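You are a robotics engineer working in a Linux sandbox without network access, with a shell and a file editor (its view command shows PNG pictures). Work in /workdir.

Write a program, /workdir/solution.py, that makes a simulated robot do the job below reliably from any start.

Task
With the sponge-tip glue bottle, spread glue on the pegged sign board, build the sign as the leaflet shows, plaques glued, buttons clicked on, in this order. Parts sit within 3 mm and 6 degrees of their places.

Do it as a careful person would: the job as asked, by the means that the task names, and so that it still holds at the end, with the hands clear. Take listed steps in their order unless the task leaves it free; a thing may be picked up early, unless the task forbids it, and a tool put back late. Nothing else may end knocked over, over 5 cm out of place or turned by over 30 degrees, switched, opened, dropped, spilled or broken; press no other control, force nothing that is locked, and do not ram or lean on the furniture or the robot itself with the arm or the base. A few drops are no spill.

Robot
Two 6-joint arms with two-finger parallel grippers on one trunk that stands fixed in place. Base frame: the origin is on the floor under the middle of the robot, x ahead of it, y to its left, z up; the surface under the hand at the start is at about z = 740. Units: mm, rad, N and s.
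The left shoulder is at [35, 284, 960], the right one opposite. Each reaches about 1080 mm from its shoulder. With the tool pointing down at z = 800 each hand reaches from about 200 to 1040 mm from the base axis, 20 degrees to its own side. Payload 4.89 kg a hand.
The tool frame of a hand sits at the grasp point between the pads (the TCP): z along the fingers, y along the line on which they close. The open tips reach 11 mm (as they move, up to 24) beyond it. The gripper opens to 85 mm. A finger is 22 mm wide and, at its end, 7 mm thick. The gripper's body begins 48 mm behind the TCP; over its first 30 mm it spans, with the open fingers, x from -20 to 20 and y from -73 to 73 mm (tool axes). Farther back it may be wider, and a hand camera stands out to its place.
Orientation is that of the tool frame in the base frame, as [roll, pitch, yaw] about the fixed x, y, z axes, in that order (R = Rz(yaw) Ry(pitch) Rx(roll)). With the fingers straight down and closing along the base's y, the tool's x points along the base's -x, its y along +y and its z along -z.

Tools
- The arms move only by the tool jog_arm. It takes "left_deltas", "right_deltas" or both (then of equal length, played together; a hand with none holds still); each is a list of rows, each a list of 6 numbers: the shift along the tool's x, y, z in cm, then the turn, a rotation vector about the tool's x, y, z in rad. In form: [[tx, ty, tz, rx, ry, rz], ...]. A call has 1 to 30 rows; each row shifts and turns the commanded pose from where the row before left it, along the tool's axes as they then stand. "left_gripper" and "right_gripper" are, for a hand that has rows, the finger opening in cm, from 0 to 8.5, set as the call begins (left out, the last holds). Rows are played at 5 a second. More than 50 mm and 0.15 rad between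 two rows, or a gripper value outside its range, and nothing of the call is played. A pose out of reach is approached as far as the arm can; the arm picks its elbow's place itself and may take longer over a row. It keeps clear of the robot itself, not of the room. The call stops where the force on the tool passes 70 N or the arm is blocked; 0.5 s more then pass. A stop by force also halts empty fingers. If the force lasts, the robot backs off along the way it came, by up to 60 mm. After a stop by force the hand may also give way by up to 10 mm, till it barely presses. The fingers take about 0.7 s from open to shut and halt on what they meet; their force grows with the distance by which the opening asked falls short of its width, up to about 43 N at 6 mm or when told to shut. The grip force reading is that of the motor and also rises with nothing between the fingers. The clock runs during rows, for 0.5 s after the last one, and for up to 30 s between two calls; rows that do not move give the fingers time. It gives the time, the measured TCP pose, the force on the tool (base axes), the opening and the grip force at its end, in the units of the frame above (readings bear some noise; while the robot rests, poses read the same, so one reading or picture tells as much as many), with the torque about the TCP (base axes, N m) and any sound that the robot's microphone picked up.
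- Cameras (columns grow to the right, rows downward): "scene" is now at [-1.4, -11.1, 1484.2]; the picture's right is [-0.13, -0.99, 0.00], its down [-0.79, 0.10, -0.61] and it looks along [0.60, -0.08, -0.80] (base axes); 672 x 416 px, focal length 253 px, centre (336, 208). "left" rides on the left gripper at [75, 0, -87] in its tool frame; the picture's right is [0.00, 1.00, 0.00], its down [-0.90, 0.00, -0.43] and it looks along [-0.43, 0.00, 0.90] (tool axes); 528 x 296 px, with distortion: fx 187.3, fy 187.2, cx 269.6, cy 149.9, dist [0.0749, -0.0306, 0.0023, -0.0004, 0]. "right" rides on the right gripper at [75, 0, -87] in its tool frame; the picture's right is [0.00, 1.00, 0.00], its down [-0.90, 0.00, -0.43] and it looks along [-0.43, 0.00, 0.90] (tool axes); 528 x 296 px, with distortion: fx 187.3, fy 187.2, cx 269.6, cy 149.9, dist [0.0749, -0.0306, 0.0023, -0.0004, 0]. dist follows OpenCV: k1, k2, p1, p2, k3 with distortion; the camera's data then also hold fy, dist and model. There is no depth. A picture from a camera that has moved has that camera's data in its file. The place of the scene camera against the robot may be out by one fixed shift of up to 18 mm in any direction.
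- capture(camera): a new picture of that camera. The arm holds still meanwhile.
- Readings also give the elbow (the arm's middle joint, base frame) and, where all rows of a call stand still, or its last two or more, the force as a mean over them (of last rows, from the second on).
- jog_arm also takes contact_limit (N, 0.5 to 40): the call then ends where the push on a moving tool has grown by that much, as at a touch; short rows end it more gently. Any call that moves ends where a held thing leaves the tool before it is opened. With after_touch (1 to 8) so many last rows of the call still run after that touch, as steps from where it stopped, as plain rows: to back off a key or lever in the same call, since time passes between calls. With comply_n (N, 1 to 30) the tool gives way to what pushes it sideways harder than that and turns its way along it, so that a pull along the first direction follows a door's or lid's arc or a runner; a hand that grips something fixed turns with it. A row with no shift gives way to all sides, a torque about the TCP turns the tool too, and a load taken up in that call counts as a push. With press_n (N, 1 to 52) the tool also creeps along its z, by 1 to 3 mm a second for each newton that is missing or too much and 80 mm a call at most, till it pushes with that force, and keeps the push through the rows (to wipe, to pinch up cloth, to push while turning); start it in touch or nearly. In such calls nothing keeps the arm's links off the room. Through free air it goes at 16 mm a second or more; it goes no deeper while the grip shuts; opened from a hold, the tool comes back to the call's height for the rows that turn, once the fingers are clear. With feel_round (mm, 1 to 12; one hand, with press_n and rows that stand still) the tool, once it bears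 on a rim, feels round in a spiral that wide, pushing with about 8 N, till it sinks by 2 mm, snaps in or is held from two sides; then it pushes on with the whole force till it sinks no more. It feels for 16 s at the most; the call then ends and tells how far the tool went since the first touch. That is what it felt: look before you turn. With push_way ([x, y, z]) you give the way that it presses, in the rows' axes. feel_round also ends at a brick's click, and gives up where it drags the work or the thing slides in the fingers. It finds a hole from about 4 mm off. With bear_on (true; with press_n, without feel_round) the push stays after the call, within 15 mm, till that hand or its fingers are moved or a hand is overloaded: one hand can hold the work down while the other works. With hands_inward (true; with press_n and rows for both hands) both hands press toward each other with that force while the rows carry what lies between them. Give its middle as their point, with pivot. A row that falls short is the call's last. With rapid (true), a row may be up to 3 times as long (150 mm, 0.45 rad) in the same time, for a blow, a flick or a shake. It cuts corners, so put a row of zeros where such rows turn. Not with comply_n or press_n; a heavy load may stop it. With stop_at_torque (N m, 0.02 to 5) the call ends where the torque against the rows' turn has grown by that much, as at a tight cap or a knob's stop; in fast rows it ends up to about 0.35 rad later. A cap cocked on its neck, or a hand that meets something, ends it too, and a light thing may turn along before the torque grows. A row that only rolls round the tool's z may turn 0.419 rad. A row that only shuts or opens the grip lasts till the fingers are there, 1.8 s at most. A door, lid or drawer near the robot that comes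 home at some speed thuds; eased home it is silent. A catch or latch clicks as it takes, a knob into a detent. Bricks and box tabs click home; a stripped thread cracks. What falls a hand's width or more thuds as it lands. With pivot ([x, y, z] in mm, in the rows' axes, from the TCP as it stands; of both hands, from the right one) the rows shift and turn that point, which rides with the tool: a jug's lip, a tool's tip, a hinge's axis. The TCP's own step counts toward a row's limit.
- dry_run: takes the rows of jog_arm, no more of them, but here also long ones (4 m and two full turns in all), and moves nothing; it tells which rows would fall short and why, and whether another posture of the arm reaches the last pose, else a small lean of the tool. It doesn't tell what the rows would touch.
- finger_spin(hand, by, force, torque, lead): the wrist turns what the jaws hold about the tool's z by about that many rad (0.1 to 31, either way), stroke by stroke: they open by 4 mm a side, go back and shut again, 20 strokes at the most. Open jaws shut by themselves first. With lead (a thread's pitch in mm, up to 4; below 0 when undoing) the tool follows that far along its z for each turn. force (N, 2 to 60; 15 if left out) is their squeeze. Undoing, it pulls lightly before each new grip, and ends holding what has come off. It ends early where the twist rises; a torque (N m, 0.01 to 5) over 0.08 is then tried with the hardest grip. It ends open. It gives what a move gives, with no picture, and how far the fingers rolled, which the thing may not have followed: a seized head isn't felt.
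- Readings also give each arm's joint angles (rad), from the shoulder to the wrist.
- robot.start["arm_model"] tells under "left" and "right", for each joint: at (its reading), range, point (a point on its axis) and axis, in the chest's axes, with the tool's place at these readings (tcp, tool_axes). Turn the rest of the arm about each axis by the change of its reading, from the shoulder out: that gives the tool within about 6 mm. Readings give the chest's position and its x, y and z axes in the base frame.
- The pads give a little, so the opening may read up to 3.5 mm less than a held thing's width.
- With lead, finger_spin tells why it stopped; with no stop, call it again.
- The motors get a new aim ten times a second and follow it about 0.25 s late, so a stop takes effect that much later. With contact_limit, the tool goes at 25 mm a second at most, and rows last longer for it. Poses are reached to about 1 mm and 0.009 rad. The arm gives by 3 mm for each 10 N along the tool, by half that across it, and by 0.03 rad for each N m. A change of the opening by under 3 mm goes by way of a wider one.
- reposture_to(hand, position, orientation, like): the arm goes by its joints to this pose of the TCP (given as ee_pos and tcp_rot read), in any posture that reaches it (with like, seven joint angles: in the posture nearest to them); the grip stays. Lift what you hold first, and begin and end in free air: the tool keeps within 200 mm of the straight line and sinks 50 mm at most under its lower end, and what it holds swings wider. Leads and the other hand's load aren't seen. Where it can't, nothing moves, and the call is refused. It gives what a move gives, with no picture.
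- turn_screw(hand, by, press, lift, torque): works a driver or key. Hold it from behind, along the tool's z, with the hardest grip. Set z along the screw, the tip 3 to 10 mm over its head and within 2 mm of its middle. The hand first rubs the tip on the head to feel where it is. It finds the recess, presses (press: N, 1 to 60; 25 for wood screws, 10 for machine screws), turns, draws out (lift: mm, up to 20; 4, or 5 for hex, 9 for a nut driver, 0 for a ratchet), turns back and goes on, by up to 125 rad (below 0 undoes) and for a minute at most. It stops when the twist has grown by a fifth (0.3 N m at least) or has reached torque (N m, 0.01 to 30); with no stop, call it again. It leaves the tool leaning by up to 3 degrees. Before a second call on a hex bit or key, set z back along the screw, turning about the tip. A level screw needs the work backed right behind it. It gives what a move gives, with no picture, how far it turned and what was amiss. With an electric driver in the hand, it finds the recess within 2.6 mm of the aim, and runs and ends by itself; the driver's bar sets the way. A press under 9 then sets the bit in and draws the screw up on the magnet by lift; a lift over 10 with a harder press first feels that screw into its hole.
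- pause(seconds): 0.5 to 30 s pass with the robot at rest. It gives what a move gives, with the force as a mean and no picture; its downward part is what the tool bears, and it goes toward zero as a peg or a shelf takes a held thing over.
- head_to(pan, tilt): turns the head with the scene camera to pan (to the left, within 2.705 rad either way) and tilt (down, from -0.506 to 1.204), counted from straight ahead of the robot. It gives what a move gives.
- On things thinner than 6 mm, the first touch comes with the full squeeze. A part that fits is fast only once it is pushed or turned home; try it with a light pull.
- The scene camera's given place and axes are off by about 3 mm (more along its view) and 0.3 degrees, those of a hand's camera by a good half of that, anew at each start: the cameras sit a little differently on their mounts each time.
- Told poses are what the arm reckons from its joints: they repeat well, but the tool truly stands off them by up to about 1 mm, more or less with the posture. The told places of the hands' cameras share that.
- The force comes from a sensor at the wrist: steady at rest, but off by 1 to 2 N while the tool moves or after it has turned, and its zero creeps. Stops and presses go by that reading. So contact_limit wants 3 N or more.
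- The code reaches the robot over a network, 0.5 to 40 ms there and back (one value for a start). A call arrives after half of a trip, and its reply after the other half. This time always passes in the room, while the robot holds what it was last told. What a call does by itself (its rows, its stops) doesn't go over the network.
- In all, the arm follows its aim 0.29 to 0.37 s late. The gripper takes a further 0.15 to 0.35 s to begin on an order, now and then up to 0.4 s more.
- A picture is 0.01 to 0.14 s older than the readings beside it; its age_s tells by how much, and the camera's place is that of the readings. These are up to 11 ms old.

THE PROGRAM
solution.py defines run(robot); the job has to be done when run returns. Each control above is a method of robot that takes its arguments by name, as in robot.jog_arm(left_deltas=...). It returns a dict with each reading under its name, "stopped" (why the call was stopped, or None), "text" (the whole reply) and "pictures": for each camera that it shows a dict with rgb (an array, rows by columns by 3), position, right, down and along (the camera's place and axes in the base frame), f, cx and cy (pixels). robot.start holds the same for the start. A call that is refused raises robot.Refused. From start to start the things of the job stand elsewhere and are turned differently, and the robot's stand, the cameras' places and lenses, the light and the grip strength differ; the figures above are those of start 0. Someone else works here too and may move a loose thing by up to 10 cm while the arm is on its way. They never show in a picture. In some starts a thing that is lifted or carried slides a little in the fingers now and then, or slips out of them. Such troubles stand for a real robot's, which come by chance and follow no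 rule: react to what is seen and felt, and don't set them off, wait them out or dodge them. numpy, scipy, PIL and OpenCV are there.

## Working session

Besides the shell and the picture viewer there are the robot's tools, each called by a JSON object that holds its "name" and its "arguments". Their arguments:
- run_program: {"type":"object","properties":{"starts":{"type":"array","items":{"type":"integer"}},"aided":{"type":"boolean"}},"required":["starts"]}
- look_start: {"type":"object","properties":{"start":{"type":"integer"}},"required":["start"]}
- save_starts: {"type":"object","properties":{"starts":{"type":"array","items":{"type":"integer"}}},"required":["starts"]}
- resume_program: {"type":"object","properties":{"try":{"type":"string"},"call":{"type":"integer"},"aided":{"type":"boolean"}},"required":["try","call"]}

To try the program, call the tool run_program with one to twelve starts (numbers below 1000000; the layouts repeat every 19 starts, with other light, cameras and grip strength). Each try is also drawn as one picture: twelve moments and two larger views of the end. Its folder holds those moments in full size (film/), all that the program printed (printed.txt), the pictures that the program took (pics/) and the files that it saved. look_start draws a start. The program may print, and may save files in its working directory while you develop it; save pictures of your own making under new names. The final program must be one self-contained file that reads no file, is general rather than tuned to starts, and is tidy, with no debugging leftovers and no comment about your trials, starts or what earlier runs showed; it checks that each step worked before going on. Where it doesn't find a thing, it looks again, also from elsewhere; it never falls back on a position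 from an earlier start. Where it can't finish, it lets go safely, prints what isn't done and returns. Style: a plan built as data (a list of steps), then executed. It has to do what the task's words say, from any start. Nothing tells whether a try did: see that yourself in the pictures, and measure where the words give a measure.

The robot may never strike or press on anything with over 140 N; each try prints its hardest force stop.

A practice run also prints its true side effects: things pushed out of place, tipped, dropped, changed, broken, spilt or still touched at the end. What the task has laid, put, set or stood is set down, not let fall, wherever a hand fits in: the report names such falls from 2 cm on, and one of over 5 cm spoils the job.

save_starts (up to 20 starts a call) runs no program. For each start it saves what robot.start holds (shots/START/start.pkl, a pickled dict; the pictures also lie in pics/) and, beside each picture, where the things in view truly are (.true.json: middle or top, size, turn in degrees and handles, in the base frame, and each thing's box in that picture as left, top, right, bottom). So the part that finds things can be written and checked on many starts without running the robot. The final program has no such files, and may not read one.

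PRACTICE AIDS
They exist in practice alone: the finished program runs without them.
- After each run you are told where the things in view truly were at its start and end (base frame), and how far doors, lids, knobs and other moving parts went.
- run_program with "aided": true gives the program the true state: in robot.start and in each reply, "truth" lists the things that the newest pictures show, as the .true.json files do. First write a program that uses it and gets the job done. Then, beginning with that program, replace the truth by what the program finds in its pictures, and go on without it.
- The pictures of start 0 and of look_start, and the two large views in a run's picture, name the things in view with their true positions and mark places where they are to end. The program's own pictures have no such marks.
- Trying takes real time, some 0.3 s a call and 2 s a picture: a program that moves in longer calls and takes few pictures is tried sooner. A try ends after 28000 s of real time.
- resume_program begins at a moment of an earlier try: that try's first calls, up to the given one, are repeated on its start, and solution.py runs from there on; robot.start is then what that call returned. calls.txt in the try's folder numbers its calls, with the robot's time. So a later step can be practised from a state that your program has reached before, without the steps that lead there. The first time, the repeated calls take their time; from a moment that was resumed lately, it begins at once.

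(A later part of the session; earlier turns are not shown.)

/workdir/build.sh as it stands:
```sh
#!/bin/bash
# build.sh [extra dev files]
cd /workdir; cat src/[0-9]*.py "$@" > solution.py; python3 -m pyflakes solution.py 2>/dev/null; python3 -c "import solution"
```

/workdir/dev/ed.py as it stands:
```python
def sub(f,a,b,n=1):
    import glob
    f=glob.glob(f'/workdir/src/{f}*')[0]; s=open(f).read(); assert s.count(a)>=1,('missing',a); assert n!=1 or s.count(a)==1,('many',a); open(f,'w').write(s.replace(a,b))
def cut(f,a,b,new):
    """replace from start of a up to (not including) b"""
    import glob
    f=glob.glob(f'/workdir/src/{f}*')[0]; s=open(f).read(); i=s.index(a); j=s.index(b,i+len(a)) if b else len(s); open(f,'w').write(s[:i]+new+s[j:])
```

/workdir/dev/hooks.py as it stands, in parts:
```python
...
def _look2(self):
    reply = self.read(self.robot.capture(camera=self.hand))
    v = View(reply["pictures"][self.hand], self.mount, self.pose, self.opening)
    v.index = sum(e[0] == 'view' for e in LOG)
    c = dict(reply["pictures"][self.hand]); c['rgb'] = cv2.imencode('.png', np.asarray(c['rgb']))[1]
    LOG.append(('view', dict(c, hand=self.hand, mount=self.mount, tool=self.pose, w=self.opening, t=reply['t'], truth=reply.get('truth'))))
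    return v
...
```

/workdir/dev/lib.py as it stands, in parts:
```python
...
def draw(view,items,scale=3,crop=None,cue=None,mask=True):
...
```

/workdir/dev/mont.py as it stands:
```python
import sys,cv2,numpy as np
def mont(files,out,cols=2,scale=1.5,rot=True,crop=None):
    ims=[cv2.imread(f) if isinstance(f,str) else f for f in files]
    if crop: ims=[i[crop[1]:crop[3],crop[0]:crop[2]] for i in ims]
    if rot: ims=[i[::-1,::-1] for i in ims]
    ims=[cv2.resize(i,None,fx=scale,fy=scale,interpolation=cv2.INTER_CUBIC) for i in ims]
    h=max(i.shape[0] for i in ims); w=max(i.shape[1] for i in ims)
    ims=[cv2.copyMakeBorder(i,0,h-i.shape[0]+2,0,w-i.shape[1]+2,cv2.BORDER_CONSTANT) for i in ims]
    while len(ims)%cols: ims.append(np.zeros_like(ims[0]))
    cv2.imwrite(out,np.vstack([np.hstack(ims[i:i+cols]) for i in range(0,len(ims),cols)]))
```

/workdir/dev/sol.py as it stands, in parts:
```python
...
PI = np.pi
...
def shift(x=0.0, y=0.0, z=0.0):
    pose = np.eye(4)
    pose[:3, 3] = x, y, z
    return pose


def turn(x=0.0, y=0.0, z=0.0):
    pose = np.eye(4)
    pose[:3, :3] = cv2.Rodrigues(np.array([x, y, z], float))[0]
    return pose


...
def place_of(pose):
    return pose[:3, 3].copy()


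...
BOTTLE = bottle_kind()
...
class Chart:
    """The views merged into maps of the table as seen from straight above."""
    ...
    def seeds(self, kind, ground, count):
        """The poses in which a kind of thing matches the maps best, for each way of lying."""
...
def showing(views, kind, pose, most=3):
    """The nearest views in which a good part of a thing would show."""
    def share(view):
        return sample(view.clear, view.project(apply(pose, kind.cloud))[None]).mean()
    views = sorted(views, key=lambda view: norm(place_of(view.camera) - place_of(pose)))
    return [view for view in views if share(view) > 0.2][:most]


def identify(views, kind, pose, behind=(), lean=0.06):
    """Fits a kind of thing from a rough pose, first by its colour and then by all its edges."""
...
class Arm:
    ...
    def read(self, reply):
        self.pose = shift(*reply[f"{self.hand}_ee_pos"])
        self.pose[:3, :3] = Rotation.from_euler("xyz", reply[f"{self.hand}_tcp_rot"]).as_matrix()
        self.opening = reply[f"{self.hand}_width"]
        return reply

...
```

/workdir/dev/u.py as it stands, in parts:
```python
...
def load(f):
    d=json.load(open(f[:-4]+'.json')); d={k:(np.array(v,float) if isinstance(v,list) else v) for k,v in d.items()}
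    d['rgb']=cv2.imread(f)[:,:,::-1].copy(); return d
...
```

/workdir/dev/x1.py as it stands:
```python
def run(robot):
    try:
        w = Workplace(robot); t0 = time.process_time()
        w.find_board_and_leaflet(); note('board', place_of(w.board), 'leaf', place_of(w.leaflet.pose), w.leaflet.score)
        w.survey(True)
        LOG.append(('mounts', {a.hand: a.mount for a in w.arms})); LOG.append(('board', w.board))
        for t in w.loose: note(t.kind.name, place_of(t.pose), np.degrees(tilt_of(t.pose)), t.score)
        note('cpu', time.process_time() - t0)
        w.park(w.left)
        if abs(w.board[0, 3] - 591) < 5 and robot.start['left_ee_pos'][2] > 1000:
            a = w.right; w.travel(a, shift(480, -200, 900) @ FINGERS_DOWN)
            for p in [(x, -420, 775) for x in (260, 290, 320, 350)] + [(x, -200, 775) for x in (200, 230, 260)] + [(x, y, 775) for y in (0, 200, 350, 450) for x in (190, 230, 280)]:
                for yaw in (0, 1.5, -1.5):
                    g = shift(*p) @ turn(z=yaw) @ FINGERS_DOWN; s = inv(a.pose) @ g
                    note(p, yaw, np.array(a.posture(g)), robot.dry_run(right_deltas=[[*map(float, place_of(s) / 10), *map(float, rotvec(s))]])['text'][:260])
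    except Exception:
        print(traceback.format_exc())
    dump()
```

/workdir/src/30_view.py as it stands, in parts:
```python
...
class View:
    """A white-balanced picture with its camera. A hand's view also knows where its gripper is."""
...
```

{"name": "run_program", "arguments": {"starts": [0,2,3,4,7]}}

```text
start 0: the program ran to its end; ended at 5 s after 3 calls; force stops 0; side effects: none; picture: runs/007_start0/film.png
truly, at the start (base frame, mm): sponge-tip glue bottle middle [547.0, -107.0, 770.0], turned 0.0 degrees; pegged sign board middle [591.0, -40.0, 761.0], turned -90.0 degrees; gingham plaque middle [703.0, 331.0, 750.0], turned -97.0 degrees; drilled red h letter middle [421.0, 332.0, 749.0], turned 46.0 degrees; drilled red o letter middle [682.0, 207.0, 752.0], turned -1.0 degrees; gingham plaque middle [594.0, 313.0, 750.0], turned -92.0 degrees; drilled green h letter middle [574.0, 197.0, 752.0], turned 59.0 degrees; drilled green o letter middle [733.0, 131.0, 752.0], turned 88.0 degrees; gingham plaque middle [500.0, 312.0, 750.0], turned -88.0 degrees; drilled red h letter middle [415.0, 234.0, 746.0], turned -103.0 degrees; drilled red o letter middle [464.0, 109.0, 752.0], turned -34.0 degrees; long frame rail middle [596.0, -355.0, 756.0], turned -90.0 degrees; short frame rail middle [514.0, -305.0, 756.0], turned 0.0 degrees; gold snowflake middle [406.0, -282.0, 745.0], turned -86.0 degrees; long frame rail middle [596.0, -405.0, 756.0], turned -90.0 degrees; short frame rail middle [633.0, -494.0, 750.0], turned -137.0 degrees
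truly, at the end (base frame, mm): sponge-tip glue bottle middle [547.0, -107.0, 770.0], turned 0.0 degrees; pegged sign board middle [591.0, -40.0, 761.0], turned -90.0 degrees; gingham plaque middle [703.0, 331.0, 750.0], turned -97.0 degrees; drilled red h letter middle [421.0, 332.0, 749.0], turned 46.0 degrees; drilled red o letter middle [682.0, 207.0, 752.0], turned -1.0 degrees; gingham plaque middle [594.0, 313.0, 750.0], turned -92.0 degrees; drilled green h letter middle [574.0, 197.0, 752.0], turned 59.0 degrees; drilled green o letter middle [733.0, 131.0, 752.0], turned 88.0 degrees; gingham plaque middle [500.0, 312.0, 750.0], turned -88.0 degrees; drilled red h letter middle [415.0, 234.0, 746.0], turned -103.0 degrees; drilled red o letter middle [464.0, 109.0, 752.0], turned -34.0 degrees; long frame rail middle [596.0, -355.0, 756.0], turned -90.0 degrees; short frame rail middle [514.0, -305.0, 756.0], turned 0.0 degrees; gold snowflake middle [406.0, -282.0, 745.0], turned -86.0 degrees; long frame rail middle [596.0, -405.0, 756.0], turned -90.0 degrees; short frame rail middle [633.0, -494.0, 750.0], turned -137.0 degrees
Traceback (most recent call last):
  File "solution.py", line 1129, in run
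    w.find_board_and_leaflet(); note('board', place_of(w.board), 'leaf', place_of(w.leaflet.pose), w.leaflet.score)
    ~~~~~~~~~~~~~~~~~~~~~~~~^^
  File "solution.py", line 1010, in find_board_and_leaflet
    views += self.look_from(self.right, [camera_over(x, y, TABLE_Z + 370)])
             ~~~~~~~~~~~~~~^^^^^^^^^^^^^^^^^^^^^^^^^^^^^^^^^^^^^^^^^^^^^^^^
  File "solution.py", line 1001, in look_from
    views.append(arm.look())
                 ~~~~~~~~^^
  File "solution.py", line 1097, in _look2
    reply = self.read(self.robot.capture(camera=self.hand))
  File "solution.py", line 1111, in _read2
    return _read(self, reply)
  File "solution.py", line 822, in read
    self.pose = shift(*reply[f"{self.hand}_ee_pos"])
                       ~~~~~^^^^^^^^^^^^^^^^^^^^^^^
KeyError: 'right_ee_pos'

start 2: the program ran to its end; ended at 5 s after 3 calls; force stops 0; side effects: none; picture: runs/007_start2/film.png
truly, at the start (base frame, mm): sponge-tip glue bottle middle [317.0, -243.0, 789.0], turned -127.0 degrees; pegged sign board middle [478.0, -30.0, 761.0], turned -89.0 degrees; gingham plaque middle [576.0, 302.0, 750.0], turned -89.0 degrees; drilled red h letter middle [342.0, 111.0, 752.0], turned 54.0 degrees; drilled red o letter middle [442.0, 200.0, 752.0], turned 170.0 degrees; gingham plaque middle [485.0, 345.0, 750.0], turned -90.0 degrees; drilled green h letter middle [347.0, 198.0, 752.0], turned 53.0 degrees; drilled green o letter middle [719.0, 230.0, 746.0], turned -131.0 degrees; gingham plaque middle [351.0, 356.0, 750.0], turned 140.0 degrees; drilled red h letter middle [598.0, 192.0, 752.0], turned 70.0 degrees; drilled red o letter middle [455.0, 121.0, 752.0], turned -172.0 degrees; long frame rail middle [659.0, -392.0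, 756.0], turned -89.0 degrees; short frame rail middle [437.0, -309.0, 756.0], turned 1.0 degrees; gold snowflake middle [451.0, -176.0, 751.0], turned -115.0 degrees; long frame rail middle [491.0, -483.0, 753.0], turned -67.0 degrees; short frame rail middle [601.0, -307.0, 756.0], turned 1.0 degrees
truly, at the end (base frame, mm): sponge-tip glue bottle middle [317.0, -243.0, 789.0], turned -127.0 degrees; pegged sign board middle [478.0, -30.0, 761.0], turned -89.0 degrees; gingham plaque middle [576.0, 302.0, 750.0], turned -89.0 degrees; drilled red h letter middle [342.0, 111.0, 752.0], turned 54.0 degrees; drilled red o letter middle [442.0, 200.0, 752.0], turned 170.0 degrees; gingham plaque middle [485.0, 345.0, 750.0], turned -90.0 degrees; drilled green h letter middle [347.0, 198.0, 752.0], turned 53.0 degrees; drilled green o letter middle [719.0, 230.0, 746.0], turned -131.0 degrees; gingham plaque middle [351.0, 356.0, 750.0], turned 140.0 degrees; drilled red h letter middle [598.0, 192.0, 752.0], turned 70.0 degrees; drilled red o letter middle [455.0, 121.0, 752.0], turned -172.0 degrees; long frame rail middle [659.0, -392.0, 756.0], turned -89.0 degrees; short frame rail middle [437.0, -309.0, 756.0], turned 1.0 degrees; gold snowflake middle [451.0, -176.0, 751.0], turned -115.0 degrees; long frame rail middle [491.0, -483.0, 753.0], turned -67.0 degrees; short frame rail middle [601.0, -307.0, 756.0], turned 1.0 degrees
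Traceback (most recent call last):
  File "solution.py", line 1129, in run
    w.find_board_and_leaflet(); note('board', place_of(w.board), 'leaf', place_of(w.leaflet.pose), w.leaflet.score)
    ~~~~~~~~~~~~~~~~~~~~~~~~^^
  File "solution.py", line 1010, in find_board_and_leaflet
    views += self.look_from(self.right, [camera_over(x, y, TABLE_Z + 370)])
             ~~~~~~~~~~~~~~^^^^^^^^^^^^^^^^^^^^^^^^^^^^^^^^^^^^^^^^^^^^^^^^
  File "solution.py", line 1001, in look_from
    views.append(arm.look())
                 ~~~~~~~~^^
  File "solution.py", line 1097, in _look2
    reply = self.read(self.robot.capture(camera=self.hand))
  File "solution.py", line 1111, in _read2
    return _read(self, reply)
  File "solution.py", line 822, in read
    self.pose = shift(*reply[f"{self.hand}_ee_pos"])
                       ~~~~~^^^^^^^^^^^^^^^^^^^^^^^
KeyError: 'right_ee_pos'

start 3: the program ran to its end; ended at 6 s after 3 calls; force stops 0; side effects: none; picture: runs/007_start3/film.png
truly, at the start (base frame, mm): sponge-tip glue bottle middle [675.0, -207.0, 789.0], turned 156.0 degrees; pegged sign board middle [491.0, -40.0, 761.0], turned -90.0 degrees; gingham plaque middle [600.0, 370.0, 750.0], turned -22.0 degrees; drilled red h letter middle [416.0, 102.0, 752.0], turned -14.0 degrees; drilled red o letter middle [564.0, 189.0, 752.0], turned 158.0 degrees; gingham plaque middle [491.0, 303.0, 750.0], turned -93.0 degrees; drilled green h letter middle [322.0, 147.0, 749.0], turned -104.0 degrees; drilled green o letter middle [641.0, 135.0, 751.0], turned -149.0 degrees; gingham plaque middle [370.0, 310.0, 750.0], turned -10.0 degrees; drilled red h letter middle [766.0, 218.0, 746.0], turned 100.0 degrees; drilled red o letter middle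 [521.0, 86.0, 752.0], turned 95.0 degrees; long frame rail middle [607.0, -350.0, 756.0], turned 92.0 degrees; short frame rail middle [367.0, -292.0, 756.0], turned -83.0 degrees; gold snowflake middle [548.0, -282.0, 751.0], turned -179.0 degrees; long frame rail middle [486.0, -469.0, 754.0], turned -112.0 degrees; short frame rail middle [604.0, -209.0, 756.0], turned -94.0 degrees
truly, at the end (base frame, mm): sponge-tip glue bottle middle [675.0, -207.0, 789.0], turned 156.0 degrees; pegged sign board middle [491.0, -40.0, 761.0], turned -90.0 degrees; gingham plaque middle [600.0, 370.0, 750.0], turned -22.0 degrees; drilled red h letter middle [416.0, 102.0, 752.0], turned -14.0 degrees; drilled red o letter middle [564.0, 189.0, 752.0], turned 158.0 degrees; gingham plaque middle [491.0, 303.0, 750.0], turned -93.0 degrees; drilled green h letter middle [322.0, 147.0, 749.0], turned -104.0 degrees; drilled green o letter middle [641.0, 135.0, 751.0], turned -149.0 degrees; gingham plaque middle [370.0, 310.0, 750.0], turned -10.0 degrees; drilled red h letter middle [766.0, 218.0, 746.0], turned 100.0 degrees; drilled red o letter middle [521.0, 86.0, 752.0], turned 95.0 degrees; long frame rail middle [607.0, -350.0, 756.0], turned 92.0 degrees; short frame rail middle [367.0, -292.0, 756.0], turned -83.0 degrees; gold snowflake middle [548.0, -282.0, 751.0], turned -179.0 degrees; long frame rail middle [486.0, -469.0, 754.0], turned -112.0 degrees; short frame rail middle [604.0, -209.0, 756.0], turned -94.0 degrees
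Traceback (most recent call last):
  File "solution.py", line 1129, in run
    w.find_board_and_leaflet(); note('board', place_of(w.board), 'leaf', place_of(w.leaflet.pose), w.leaflet.score)
    ~~~~~~~~~~~~~~~~~~~~~~~~^^
  File "solution.py", line 1010, in find_board_and_leaflet
    views += self.look_from(self.right, [camera_over(x, y, TABLE_Z + 370)])
             ~~~~~~~~~~~~~~^^^^^^^^^^^^^^^^^^^^^^^^^^^^^^^^^^^^^^^^^^^^^^^^
  File "solution.py", line 1001, in look_from
    views.append(arm.look())
                 ~~~~~~~~^^
  File "solution.py", line 1097, in _look2
    reply = self.read(self.robot.capture(camera=self.hand))
  File "solution.py", line 1111, in _read2
    return _read(self, reply)
  File "solution.py", line 822, in read
    self.pose = shift(*reply[f"{self.hand}_ee_pos"])
                       ~~~~~^^^^^^^^^^^^^^^^^^^^^^^
KeyError: 'right_ee_pos'

start 4: the program ran to its end; ended at 5 s after 3 calls; force stops 0; side effects: none; picture: runs/007_start4/film.png
truly, at the start (base frame, mm): sponge-tip glue bottle middle [253.0, -174.0, 789.0], turned -99.0 degrees; pegged sign board middle [422.0, 15.0, 761.0], turned -93.0 degrees; gingham plaque middle [545.0, 447.0, 747.0], turned -172.0 degrees; drilled red h letter middle [463.0, 334.0, 752.0], turned -161.0 degrees; drilled red o letter middle [497.0, 151.0, 752.0], turned 74.0 degrees; gingham plaque middle [360.0, 430.0, 749.0], turned -12.0 degrees; drilled green h letter middle [367.0, 253.0, 752.0], turned 119.0 degrees; drilled green o letter middle [404.0, 159.0, 752.0], turned 155.0 degrees; gingham plaque middle [321.0, 329.0, 750.0], turned -1.0 degrees; drilled red h letter middle [607.0, 354.0, 749.0], turned 96.0 degrees; drilled red o letter middle [276.0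, 150.0, 749.0], turned -89.0 degrees; long frame rail middle [446.0, -305.0, 756.0], turned -90.0 degrees; short frame rail middle [417.0, -226.0, 756.0], turned 171.0 degrees; gold snowflake middle [541.0, -142.0, 751.0], turned -43.0 degrees; long frame rail middle [486.0, -377.0, 756.0], turned -106.0 degrees; short frame rail middle [677.0, -258.0, 750.0], turned 172.0 degrees
truly, at the end (base frame, mm): sponge-tip glue bottle middle [253.0, -174.0, 789.0], turned -99.0 degrees; pegged sign board middle [422.0, 15.0, 761.0], turned -93.0 degrees; gingham plaque middle [545.0, 447.0, 747.0], turned -172.0 degrees; drilled red h letter middle [463.0, 334.0, 752.0], turned -161.0 degrees; drilled red o letter middle [497.0, 151.0, 752.0], turned 74.0 degrees; gingham plaque middle [360.0, 430.0, 749.0], turned -12.0 degrees; drilled green h letter middle [367.0, 253.0, 752.0], turned 119.0 degrees; drilled green o letter middle [404.0, 159.0, 752.0], turned 155.0 degrees; gingham plaque middle [321.0, 329.0, 750.0], turned -1.0 degrees; drilled red h letter middle [607.0, 354.0, 749.0], turned 96.0 degrees; drilled red o letter middle [276.0, 150.0, 749.0], turned -89.0 degrees; long frame rail middle [446.0, -305.0, 756.0], turned -90.0 degrees; short frame rail middle [417.0, -226.0, 756.0], turned 171.0 degrees; gold snowflake middle [541.0, -142.0, 751.0], turned -43.0 degrees; long frame rail middle [486.0, -377.0, 756.0], turned -106.0 degrees; short frame rail middle [677.0, -258.0, 750.0], turned 172.0 degrees
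Traceback (most recent call last):
  File "solution.py", line 1129, in run
    w.find_board_and_leaflet(); note('board', place_of(w.board), 'leaf', place_of(w.leaflet.pose), w.leaflet.score)
    ~~~~~~~~~~~~~~~~~~~~~~~~^^
  File "solution.py", line 1010, in find_board_and_leaflet
    views += self.look_from(self.right, [camera_over(x, y, TABLE_Z + 370)])
             ~~~~~~~~~~~~~~^^^^^^^^^^^^^^^^^^^^^^^^^^^^^^^^^^^^^^^^^^^^^^^^
  File "solution.py", line 1001, in look_from
    views.append(arm.look())
                 ~~~~~~~~^^
  File "solution.py", line 1097, in _look2
    reply = self.read(self.robot.capture(camera=self.hand))
  File "solution.py", line 1111, in _read2
    return _read(self, reply)
  File "solution.py", line 822, in read
    self.pose = shift(*reply[f"{self.hand}_ee_pos"])
                       ~~~~~^^^^^^^^^^^^^^^^^^^^^^^
KeyError: 'right_ee_pos'

start 7: the program ran to its end; ended at 6 s after 3 calls; force stops 0; side effects: none; picture: runs/007_start7/film.png
truly, at the start (base frame, mm): sponge-tip glue bottle middle [639.0, -488.0, 789.0], turned 56.0 degrees; pegged sign board middle [541.0, -40.0, 761.0], turned -90.0 degrees; gingham plaque middle [635.0, 303.0, 750.0], turned -88.0 degrees; drilled red h letter middle [673.0, 120.0, 752.0], turned 2.0 degrees; drilled red o letter middle [774.0, 275.0, 746.0], turned 145.0 degrees; gingham plaque middle [541.0, 303.0, 750.0], turned -93.0 degrees; drilled green h letter middle [541.0, 190.0, 752.0], turned -89.0 degrees; drilled green o letter middle [449.0, 228.0, 752.0], turned -129.0 degrees; gingham plaque middle [439.0, 344.0, 750.0], turned -61.0 degrees; drilled red h letter middle [659.0, 190.0, 752.0], turned -35.0 degrees; drilled red o letter middle [378.0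, 96.0, 749.0], turned -153.0 degrees; long frame rail middle [546.0, -355.0, 756.0], turned -90.0 degrees; short frame rail middle [367.0, -199.0, 750.0], turned -86.0 degrees; gold snowflake middle [480.0, -161.0, 751.0], turned -165.0 degrees; long frame rail middle [546.0, -405.0, 756.0], turned -90.0 degrees; short frame rail middle [629.0, -189.0, 756.0], turned -166.0 degrees
truly, at the end (base frame, mm): sponge-tip glue bottle middle [639.0, -488.0, 789.0], turned 56.0 degrees; pegged sign board middle [541.0, -40.0, 761.0], turned -90.0 degrees; gingham plaque middle [635.0, 303.0, 750.0], turned -88.0 degrees; drilled red h letter middle [673.0, 120.0, 752.0], turned 2.0 degrees; drilled red o letter middle [774.0, 275.0, 746.0], turned 145.0 degrees; gingham plaque middle [541.0, 303.0, 750.0], turned -93.0 degrees; drilled green h letter middle [541.0, 190.0, 752.0], turned -89.0 degrees; drilled green o letter middle [449.0, 228.0, 752.0], turned -129.0 degrees; gingham plaque middle [439.0, 344.0, 750.0], turned -61.0 degrees; drilled red h letter middle [659.0, 190.0, 752.0], turned -35.0 degrees; drilled red o letter middle [378.0, 96.0, 749.0], turned -153.0 degrees; long frame rail middle [546.0, -355.0, 756.0], turned -90.0 degrees; short frame rail middle [367.0, -199.0, 750.0], turned -86.0 degrees; gold snowflake middle [480.0, -161.0, 751.0], turned -165.0 degrees; long frame rail middle [546.0, -405.0, 756.0], turned -90.0 degrees; short frame rail middle [629.0, -189.0, 756.0], turned -166.0 degrees
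Traceback (most recent call last):
  File "solution.py", line 1129, in run
    w.find_board_and_leaflet(); note('board', place_of(w.board), 'leaf', place_of(w.leaflet.pose), w.leaflet.score)
    ~~~~~~~~~~~~~~~~~~~~~~~~^^
  File "solution.py", line 1010, in find_board_and_leaflet
    views += self.look_from(self.right, [camera_over(x, y, TABLE_Z + 370)])
             ~~~~~~~~~~~~~~^^^^^^^^^^^^^^^^^^^^^^^^^^^^^^^^^^^^^^^^^^^^^^^^
  File "solution.py", line 1001, in look_from
    views.append(arm.look())
                 ~~~~~~~~^^
  File "solution.py", line 1097, in _look2
    reply = self.read(self.robot.capture(camera=self.hand))
  File "solution.py", line 1111, in _read2
    return _read(self, reply)
  File "solution.py", line 822, in read
    self.pose = shift(*reply[f"{self.hand}_ee_pos"])
                       ~~~~~^^^^^^^^^^^^^^^^^^^^^^^
KeyError: 'right_ee_pos'
```

```bash
cd /workdir; python3 - <<'E'
import sys; sys.path.insert(0,'dev')
from ed import *
sub('60','''        reply = self.read(self.robot.capture(camera=self.hand))
        return View(reply["pictures"][self.hand], self.mount, self.pose, self.opening)''','''        picture = self.robot.capture(camera=self.hand)["pictures"][self.hand]
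        return View(picture, self.mount, self.pose, self.opening)''')
E
sed -i "s/reply = self.read(self.robot.capture(camera=self.hand))/reply = self.robot.capture(camera=self.hand)/; s/t=reply\['t'\]/t=reply.get('t')/" dev/hooks.py; ./build.sh dev/hooks.py dev/x1.py
```

```text
(no output)
```

{"name": "run_program", "arguments": {"starts": [0], "aided": true}}

```text
start 0: the program ran to its end; ended at 105 s after 104 calls; force stops 0; side effects: none; picture: runs/008_start0/film.png
truly, at the start (base frame, mm): sponge-tip glue bottle middle [547.0, -107.0, 770.0], turned 0.0 degrees; pegged sign board middle [591.0, -40.0, 761.0], turned -90.0 degrees; gingham plaque middle [703.0, 331.0, 750.0], turned -97.0 degrees; drilled red h letter middle [421.0, 332.0, 749.0], turned 46.0 degrees; drilled red o letter middle [682.0, 207.0, 752.0], turned -1.0 degrees; gingham plaque middle [594.0, 313.0, 750.0], turned -92.0 degrees; drilled green h letter middle [574.0, 197.0, 752.0], turned 59.0 degrees; drilled green o letter middle [733.0, 131.0, 752.0], turned 88.0 degrees; gingham plaque middle [500.0, 312.0, 750.0], turned -88.0 degrees; drilled red h letter middle [415.0, 234.0, 746.0], turned -103.0 degrees; drilled red o letter middle [464.0, 109.0, 752.0], turned -34.0 degrees; long frame rail middle [596.0, -355.0, 756.0], turned -90.0 degrees; short frame rail middle [514.0, -305.0, 756.0], turned 0.0 degrees; gold snowflake middle [406.0, -282.0, 745.0], turned -86.0 degrees; long frame rail middle [596.0, -405.0, 756.0], turned -90.0 degrees; short frame rail middle [633.0, -494.0, 750.0], turned -137.0 degrees
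truly, at the end (base frame, mm): sponge-tip glue bottle middle [547.0, -107.0, 770.0], turned 0.0 degrees; pegged sign board middle [591.0, -40.0, 761.0], turned -90.0 degrees; gingham plaque middle [703.0, 331.0, 750.0], turned -97.0 degrees; drilled red h letter middle [421.0, 332.0, 749.0], turned 46.0 degrees; drilled red o letter middle [682.0, 207.0, 752.0], turned -1.0 degrees; gingham plaque middle [594.0, 313.0, 750.0], turned -92.0 degrees; drilled green h letter middle [574.0, 197.0, 752.0], turned 59.0 degrees; drilled green o letter middle [733.0, 131.0, 752.0], turned 88.0 degrees; gingham plaque middle [500.0, 312.0, 750.0], turned -88.0 degrees; drilled red h letter middle [415.0, 234.0, 746.0], turned -103.0 degrees; drilled red o letter middle [464.0, 109.0, 752.0], turned -34.0 degrees; long frame rail middle [596.0, -355.0, 756.0], turned -90.0 degrees; short frame rail middle [514.0, -305.0, 756.0], turned 0.0 degrees; gold snowflake middle [406.0, -282.0, 745.0], turned -86.0 degrees; long frame rail middle [596.0, -405.0, 756.0], turned -90.0 degrees; short frame rail middle [633.0, -494.0, 750.0], turned -137.0 degrees
```

```bash
cd /workdir; grep -v '^(' runs/008_start0/trace.txt | cut -c1-170 | sed "s/{'rapid': True}//; s/F \[.*\] w/w/" | tail -46;  grep '^(' runs/008_start0/trace.txt | grep -v "every row is in reach" | cut -c1-230
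```

```text
   . 15.80 r 8  85.00 at [ 604.7  115.7 1002.4] err [-0.36 -0.16 -0.16 -0.56  1.   -0.2 ] w 85.20  
board [590.12 -39.93 753.5 ] leaf [387.33 255.41 741.73] 0.42
   . 21.90 r 11  85.00 at [680.4 -40.  878.9] err [ 0.28 -0.12  0.4   0.   -1.47  0.05] w 85.20  
   . 24.80 r 11  85.00 at [480.8 -39.9 982.6] err [ 0.68  0.09  0.12  1.    2.54 -2.84] w 85.20  
   . 28.10 r 13  85.00 at [569.5 -39.5 878.6] err [-0.62  0.44  0.1  -3.52 -3.01  3.77] w 85.20  
   . 31.50 r 13  85.00 at [480.7 -40.8 990.6] err [ 0.58 -0.81  0.07  2.    0.37 -1.89] w 85.20  
   . 34.40 r 11  85.00 at [680.4 -39.  878.4] err [ 0.28  0.88 -0.1   5.    1.57  1.59] w 85.20  
   . 37.80 r 11  85.00 at [ 500.  -279.7  893.4] err [-0.74  0.23  0.84 -5.25  3.    0.33] w 85.20  
   . 40.10 r 8  85.00 at [ 570.5 -470.   892.6] err [-0.24 -0.07  0.04 -0.56 -4.   -1.39] w 85.20  
   . 42.70 r 9  85.00 at [ 720.6 -269.3  893.1] err [-0.14  0.63  0.54 -0.56 -3.   -1.39] w 85.20  
   . 45.00 r 8  85.00 at [ 831.1 -440.7  891.4] err [ 0.36 -0.77 -1.16 -0.56  4.    0.61] w 85.20  
   . 48.30 r 13  None at [ 479.8 -421.  1290.1] err [-0.1  -0.8  -0.    0.59  0.    1.59] w 85.20  
   . 52.60 l 18  85.00 at [679.8 -40.6 879.2] err [-0.34 -0.95  0.56  0.    1.47 -5.01] w 85.20  
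   . 55.60 l 11  85.00 at [479.9 -39.8 982. ] err [-0.24 -0.18 -0.48  1.    0.58  5.26] w 85.20  
   . 59.00 l 13  85.00 at [571.  -40.  878.6] err [ 0.86 -0.37 -0.04 -5.49 -2.98 -6.32] w 85.20  
   . 62.30 l 13  85.00 at [480.2 -40.6 990.5] err [ 0.06 -0.98 -0.03  0.   -0.55  2.2 ] w 85.20  
   . 65.30 l 11  85.00 at [680.  -38.6 878.5] err [-0.14  1.05 -0.14  2.    1.56 -1.71] w 85.20  
   . 69.40 l 15  85.00 at [ 499.   198.5 1054.6] err [-1.74 -1.57  0.8   2.44 -0.99  7.7 ] w 85.20  
   . 72.30 l 11  85.00 at [571.3 389.6 931.5] err [ 0.56 -0.47 -0.48  1.5  -1.   -2.14] w 85.20  
   . 74.90 l 9  85.00 at [720.1 189.4 892.8] err [-0.64 -0.67  0.24 -1.5   1.   -1.05] w 85.20  
   . 77.20 l 8  85.00 at [831.1 360.4 892.1] err [ 0.36  0.33 -0.46 -1.5   1.   -1.05] w 85.20  
long rail [ 594.88 -354.39  756.02] 0.25 0.70
long rail [ 595.01 -404.41  755.82] 0.16 0.65
short rail [ 631.49 -493.14  749.53] 0.25 0.88
short rail [ 513.16 -304.38  756.1 ] 0.95 0.69
plaque [499.85 312.02 749.35] 0.50 0.82
plaque [702.45 331.34 749.76] 0.23 0.76
plaque [593.7  313.22 749.8 ] 0.36 0.74
red H [421.05 332.27 748.02] 4.42 0.78
red H [414.38 234.01 746.34] 0.53 0.76
red O [463.31 109.68 751.  ] 0.38 0.80
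red O [681.87 206.96 751.5 ] 1.41 0.75
green H [573.82 197.02 751.7 ] 0.06 0.64
green O [732.51 131.94 751.15] 0.64 0.71
bottle stand [ 575.33 -194.61  760.24] 0.53 0.60
glue bottle [ 544.49 -105.38  781.11] 93.51 0.32
snowflake [ 404.85 -281.53  745.43] 0.14 0.52
snowflake [ 716.66 -158.88  749.89] 1.64 0.39
button [ 599.21 -323.26  752.6 ] 0.33 0.71
button [ 772.31 -238.32  746.63] 0.98 0.70
button [ 499.49 -223.82  751.61] 0.86 0.70
button [ 494.54 -259.3   751.33] 0.39 0.69
cpu 33.74
   . 100.80 l 15  None at [ 830.6  359.5 1023.9] err [ 350.7   -60.3  -266.2     0.86  344.     -1.68] w 85.20  {'left hand out of reach
   . 101.80 l 12  None at [ 827.5  360.1 1031.8] err [ 347.6   -59.7  -258.3    -1.31  340.     -1.31] w 85.20  {'left hand out of reach
   . 105.00 r 12  None at [ 480.5 -200.2  900.9] err [ 0.5  -0.2   0.9  -1.59 -0.    1.59] w 85.20  
(260, -420, 775) 0 [ 74.83 200.1   -0.73] right hand would fall short: row 1 (row 1: the arm would meet the robot's body; short by 84.0 mm and 0.0 rad; another posture of the arm reaches the last pose)
(260, -420, 775) 1.50 [ 74.83 200.1   -2.23] right hand would fall short: row 1 (row 1: the arm would meet the robot's body; short by 84.0 mm and 0.367 rad; another posture of the arm reaches the last pose)
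(260, -420, 775) -1.50 [ 74.83 200.1    0.77] right hand would fall short: row 1 (row 1: the arm would meet the robot's body; short by 84.0 mm and 0.384 rad; another posture of the arm reaches the last pose)
(290, -420, 775) 0 [104.   230.1   -0.62] right hand would fall short: row 1 (row 1: the arm would meet the robot's body; short by 55.0 mm and 0.0 rad; another posture of the arm reaches the last pose)
(290, -420, 775) 1.50 [104.   230.1   -2.12] right hand would fall short: row 1 (row 1: the arm would meet the robot's body; short by 56.0 mm and 0.262 rad; another posture of the arm reaches the last pose)
(290, -420, 775) -1.50 [104.   230.1    0.88] right hand would fall short: row 1 (row 1: the arm would meet the robot's body; short by 54.0 mm and 0.262 rad; another posture of the arm reaches the last pose)
(320, -420, 775) 0 [135.46 260.1   -0.54] right hand would fall short: row 1 (row 1: the arm would meet the robot's body; short by 19.0 mm and 0.0 rad; no clear posture reaches the last pose from here; it does with the tool turned
(320, -420, 775) 1.50 [135.46 260.1   -2.04] right hand would fall short: row 1 (row 1: the arm would meet the robot's body; short by 19.0 mm and 0.087 rad; no clear posture reaches the last pose from here; it does with the tool t
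(320, -420, 775) -1.50 [135.46 260.1    0.96] right hand would fall short: row 1 (row 1: the arm would meet the robot's body; short by 18.0 mm and 0.087 rad; no clear posture reaches the last pose from here; it does with the tool 
(200, -200, 775) 0 [136.4  260.99   0.46] right hand would fall short: row 1 (row 1: the arm would meet the robot's body; short by 18.0 mm and 0.0 rad; no clear posture reaches the last pose from here; it does with the tool turned
(200, -200, 775) 1.50 [136.4  260.99  -1.04] right hand would fall short: row 1 (row 1: the arm would meet the robot's body; short by 23.0 mm and 0.105 rad; no clear posture reaches the last pose from here)
(200, -200, 775) -1.50 [136.4  260.99   1.96] right hand would fall short: row 1 (row 1: the arm would meet the robot's body; short by 22.0 mm and 0.105 rad; no clear posture reaches the last pose from here)
(190, 0, 775) 1.50 [324.01 439.88  -0.54] right hand would fall short: row 1 (row 1: the arm would meet the robot's body; short by 39.0 mm and 0.157 rad; no clear posture reaches the last pose from here)
(190, 0, 775) -1.50 [324.01 439.88   2.46] right hand would fall short: row 1 (row 1: the arm would meet the robot's body; short by 40.0 mm and 0.157 rad; no clear posture reaches the last pose from here)
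(190, 200, 775) 0 [522.48 633.7    1.15] right hand would fall short: row 1 (row 1: the arm would meet the other arm; short by 12.0 mm and 0.0 rad; no clear posture reaches the last pose from here; it does with the tool turned by 
(190, 200, 775) 1.50 [522.48 633.7   -0.35] right hand would fall short: row 1 (row 1: the arm would meet the robot's body; short by 54.0 mm and 0.157 rad; no clear posture reaches the last pose from here)
(190, 200, 775) -1.50 [522.48 633.7    2.65] right hand would fall short: row 1 (row 1: the arm would meet the robot's body; short by 54.0 mm and 0.157 rad; no clear posture reaches the last pose from here)
(190, 350, 775) 0 [671.94 781.11   1.23] right hand would fall short: row 1 (row 1: the arm would meet the other arm; short by 162.0 mm and 0.0 rad; no clear posture reaches the last pose from here)
(190, 350, 775) 1.50 [671.94 781.11  -0.27] right hand would fall short: row 1 (row 1: the arm would meet the other arm; short by 162.0 mm and 0.384 rad; no clear posture reaches the last pose from here)
(190, 350, 775) -1.50 [671.94 781.11   2.73] right hand would fall short: row 1 (row 1: the arm would meet the other arm; short by 162.0 mm and 0.384 rad; no clear posture reaches the last pose from here)
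(230, 350, 775) 0 [679.68 788.76   1.18] right hand would fall short: row 1 (row 1: the arm would meet the other arm; short by 154.0 mm and 0.0 rad; no clear posture reaches the last pose from here)
(230, 350, 775) 1.50 [679.68 788.76  -0.32] right hand would fall short: row 1 (row 1: the arm would meet the other arm; short by 154.0 mm and 0.384 rad; no clear posture reaches the last pose from here)
(230, 350, 775) -1.50 [679.68 788.76   2.68] right hand would fall short: row 1 (row 1: the arm would meet the other arm; short by 154.0 mm and 0.384 rad; no clear posture reaches the last pose from here)
(280, 350, 775) 0 [692.09 801.03   1.12] right hand would fall short: row 1 (row 1: the arm would meet the other arm; short by 145.0 mm and 0.0 rad; no clear posture reaches the last pose from here; it does with the tool turned by
(280, 350, 775) 1.50 [692.09 801.03  -0.38] right hand would fall short: row 1 (row 1: the arm would meet the other arm; short by 145.0 mm and 0.349 rad; no clear posture reaches the last pose from here; it does with the tool turn
(280, 350, 775) -1.50 [692.09 801.03   2.62] right hand would fall short: row 1 (row 1: the arm would meet the other arm; short by 145.0 mm and 0.349 rad; no clear posture reaches the last pose from here; it does with the tool tur
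(190, 450, 775) 0 [771.71 879.87   1.27] right hand would fall short: row 1 (row 1: the arm would meet the other arm; short by 264.0 mm and 0.0 rad; no clear posture reaches the last pose from here)
(190, 450, 775) 1.50 [771.71 879.87  -0.23] right hand would fall short: row 1 (row 1: the arm would meet the other arm; short by 264.0 mm and 0.559 rad; no clear posture reaches the last pose from here)
(190, 450, 775) -1.50 [771.71 879.87   2.77] right hand would fall short: row 1 (row 1: the arm would meet the other arm; short by 264.0 mm and 0.559 rad; no clear posture reaches the last pose from here)
(230, 450, 775) 0 [778.57 886.67   1.23] right hand would fall short: row 1 (row 1: the arm would meet the other arm; short by 255.0 mm and 0.0 rad; no clear posture reaches the last pose from here)
(230, 450, 775) 1.50 [778.57 886.67  -0.27] right hand would fall short: row 1 (row 1: the arm would meet the other arm; short by 255.0 mm and 0.541 rad; no clear posture reaches the last pose from here)
(230, 450, 775) -1.50 [778.57 886.67   2.73] right hand would fall short: row 1 (row 1: the arm would meet the other arm; short by 255.0 mm and 0.541 rad; no clear posture reaches the last pose from here)
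(280, 450, 775) 0 [789.6  897.6    1.17] right hand would fall short: row 1 (row 1: the arm would meet the other arm; short by 280.0 mm and 0.0 rad; no clear posture reaches the last pose from here; it does with the tool turned by
(280, 450, 775) 1.50 [789.6  897.6   -0.33] right hand would fall short: row 1 (row 1: the arm would meet the other arm; short by 280.0 mm and 0.611 rad; no clear posture reaches the last pose from here)
(280, 450, 775) -1.50 [789.6  897.6    2.67] right hand would fall short: row 1 (row 1: the arm would meet the other arm; short by 280.0 mm and 0.611 rad; no clear posture reaches the last pose from here; it does with the tool tur
```

```bash
cd /workdir; grep 'out of reach' runs/008_start0/trace.txt | cut -c150-700; head -5 runs/008_start0/trace.txt | cut -c1-100; cat >> dev/lib.py <<'E'
def loadlog(run):
    d=glob.glob(f'/workdir/runs/{run}')[0]; L=pickle.load(open(d+'/log.pkl','rb')); V=[]; M={}
    for k,c in L:
        if k=='view' and not np.allclose(c['mount'],np.eye(4)): M[c['hand']]=c['mount']
    class Lazy(list):
        def __getitem__(s,i):
            if isinstance(i,slice): return [s[j] for j in range(*i.indices(len(s)))]
            c=list.__getitem__(s,i)
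            if isinstance(c,dict):
                v=View(dict(c,rgb=cv2.imdecode(c['rgb'],1)),M.get(c['hand'],np.eye(4)),c['tool'],c['w']); v.c=c; v.index=i; s[i]=c=v
            return c
    return Lazy([c for k,c in L if k=='view']),[e for e in L if e[0]!='view']
E
cat > dev/t1.py <<'E'
from lib import *
V,L=loadlog('008*'); ims=[draw(v,[],1) for v in V[:4]]
p=shift(547,-107,770)@turn(-PI/2); f=identify(V[4:],BOTTLE,p); print(f.score,place_of(f.pose))
ims+=[draw(v,[(BOTTLE.shape,f.pose)],2,(528,296)) for v in showing(V[4:],BOTTLE,p)][:2]
ch=Chart(V[4:],(400,-400),(800,200))
for s in ch.seeds(BOTTLE,744,4): print(place_of(s),s[:3,2],round(identify(V[4:],BOTTLE,s).score,2))
mont(ims,'v/a.png',3,1.1)
E
rm v/a.png; python3 dev/t1.py
```

```text
eft hand out of reach, approached as far as the arm can': 'row 4 (row 4: joint 3 at its end (1 is at the shoulder); short by 19.0 mm and 0.0 rad)'}
eft hand out of reach, approached as far as the arm can': 'row 1 (row 1: joint 3 at its end (1 is at the shoulder); short by 11.0 mm and 0.0 rad)'}
   . 2.90 l 11 {'rapid': True} None at [ 479.2  419.9 1290. ] err [-0.7   0.1  -0.1  -0.41 -0.    1.
   . 5.40 r 9 {'rapid': True} 85.00 at [ 440.3 -120.4 1003.1] err [-0.32 -0.4   0.54  3.38 -3.    0.
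   . 8.00 r 9 {'rapid': True} 85.00 at [ 690.9  -60.  1001.3] err [ 0.28 -0.   -1.26 -0.56  1.   -0.
   . 15.80 r 8 {'rapid': True} 85.00 at [ 604.7  115.7 1002.4] err [-0.36 -0.16 -0.16 -0.56  1.   -0
board [590.12 -39.93 753.5 ] leaf [387.33 255.41 741.73] 0.42
0.6864907219460836 [ 546.82 -106.25  769.36]
[ 566. -156.  793.] [0. 0. 1.] 0.15
[ 552. -176.  793.] [0. 0. 1.] 0.13
[ 570. -182.  793.] [0. 0. 1.] 0.17
[ 536. -140.  793.] [0. 0. 1.] 0.14
[ 570.   -176.    786.13] [-0.28  0.49  0.83] 0.25
[ 560.   -154.    786.13] [ 0.15 -0.55  0.83] 0.15
[ 568.   -152.    786.13] [-0.15 -0.55  0.83] 0.16
[ 550.   -158.    786.13] [-0.4   0.4   0.83] 0.18
[ 562.   -154.    780.71] [ 0.2  -0.76  0.62] 0.16
[ 552.   -160.    780.71] [ 0.55 -0.55  0.62] 0.19
[ 550.   -172.    780.71] [ 0.76 -0.2   0.62] 0.16
[ 588.   -182.    780.71] [-0.68  0.39  0.62] 0.16
[ 578.   -212.    774.28] [-0.24  0.9   0.36] 0.17
[ 588.   -172.    774.28] [-0.81 -0.47  0.36] 0.09
[ 586.   -210.    774.28] [-0.47  0.81  0.36] 0.17
[ 594.   -204.    774.28] [-0.66  0.66  0.36] 0.15
[ 606.  -164.   760.6] [-0.71 -0.71  0.  ] 0.16
[ 614.  -174.   760.6] [-0.87 -0.5   0.  ] 0.16
[ 592.  -188.   760.6] [-0.97 -0.26  0.  ] 0.17
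[ 532.  -194.   760.6] [1. 0. 0.] 0.1
```

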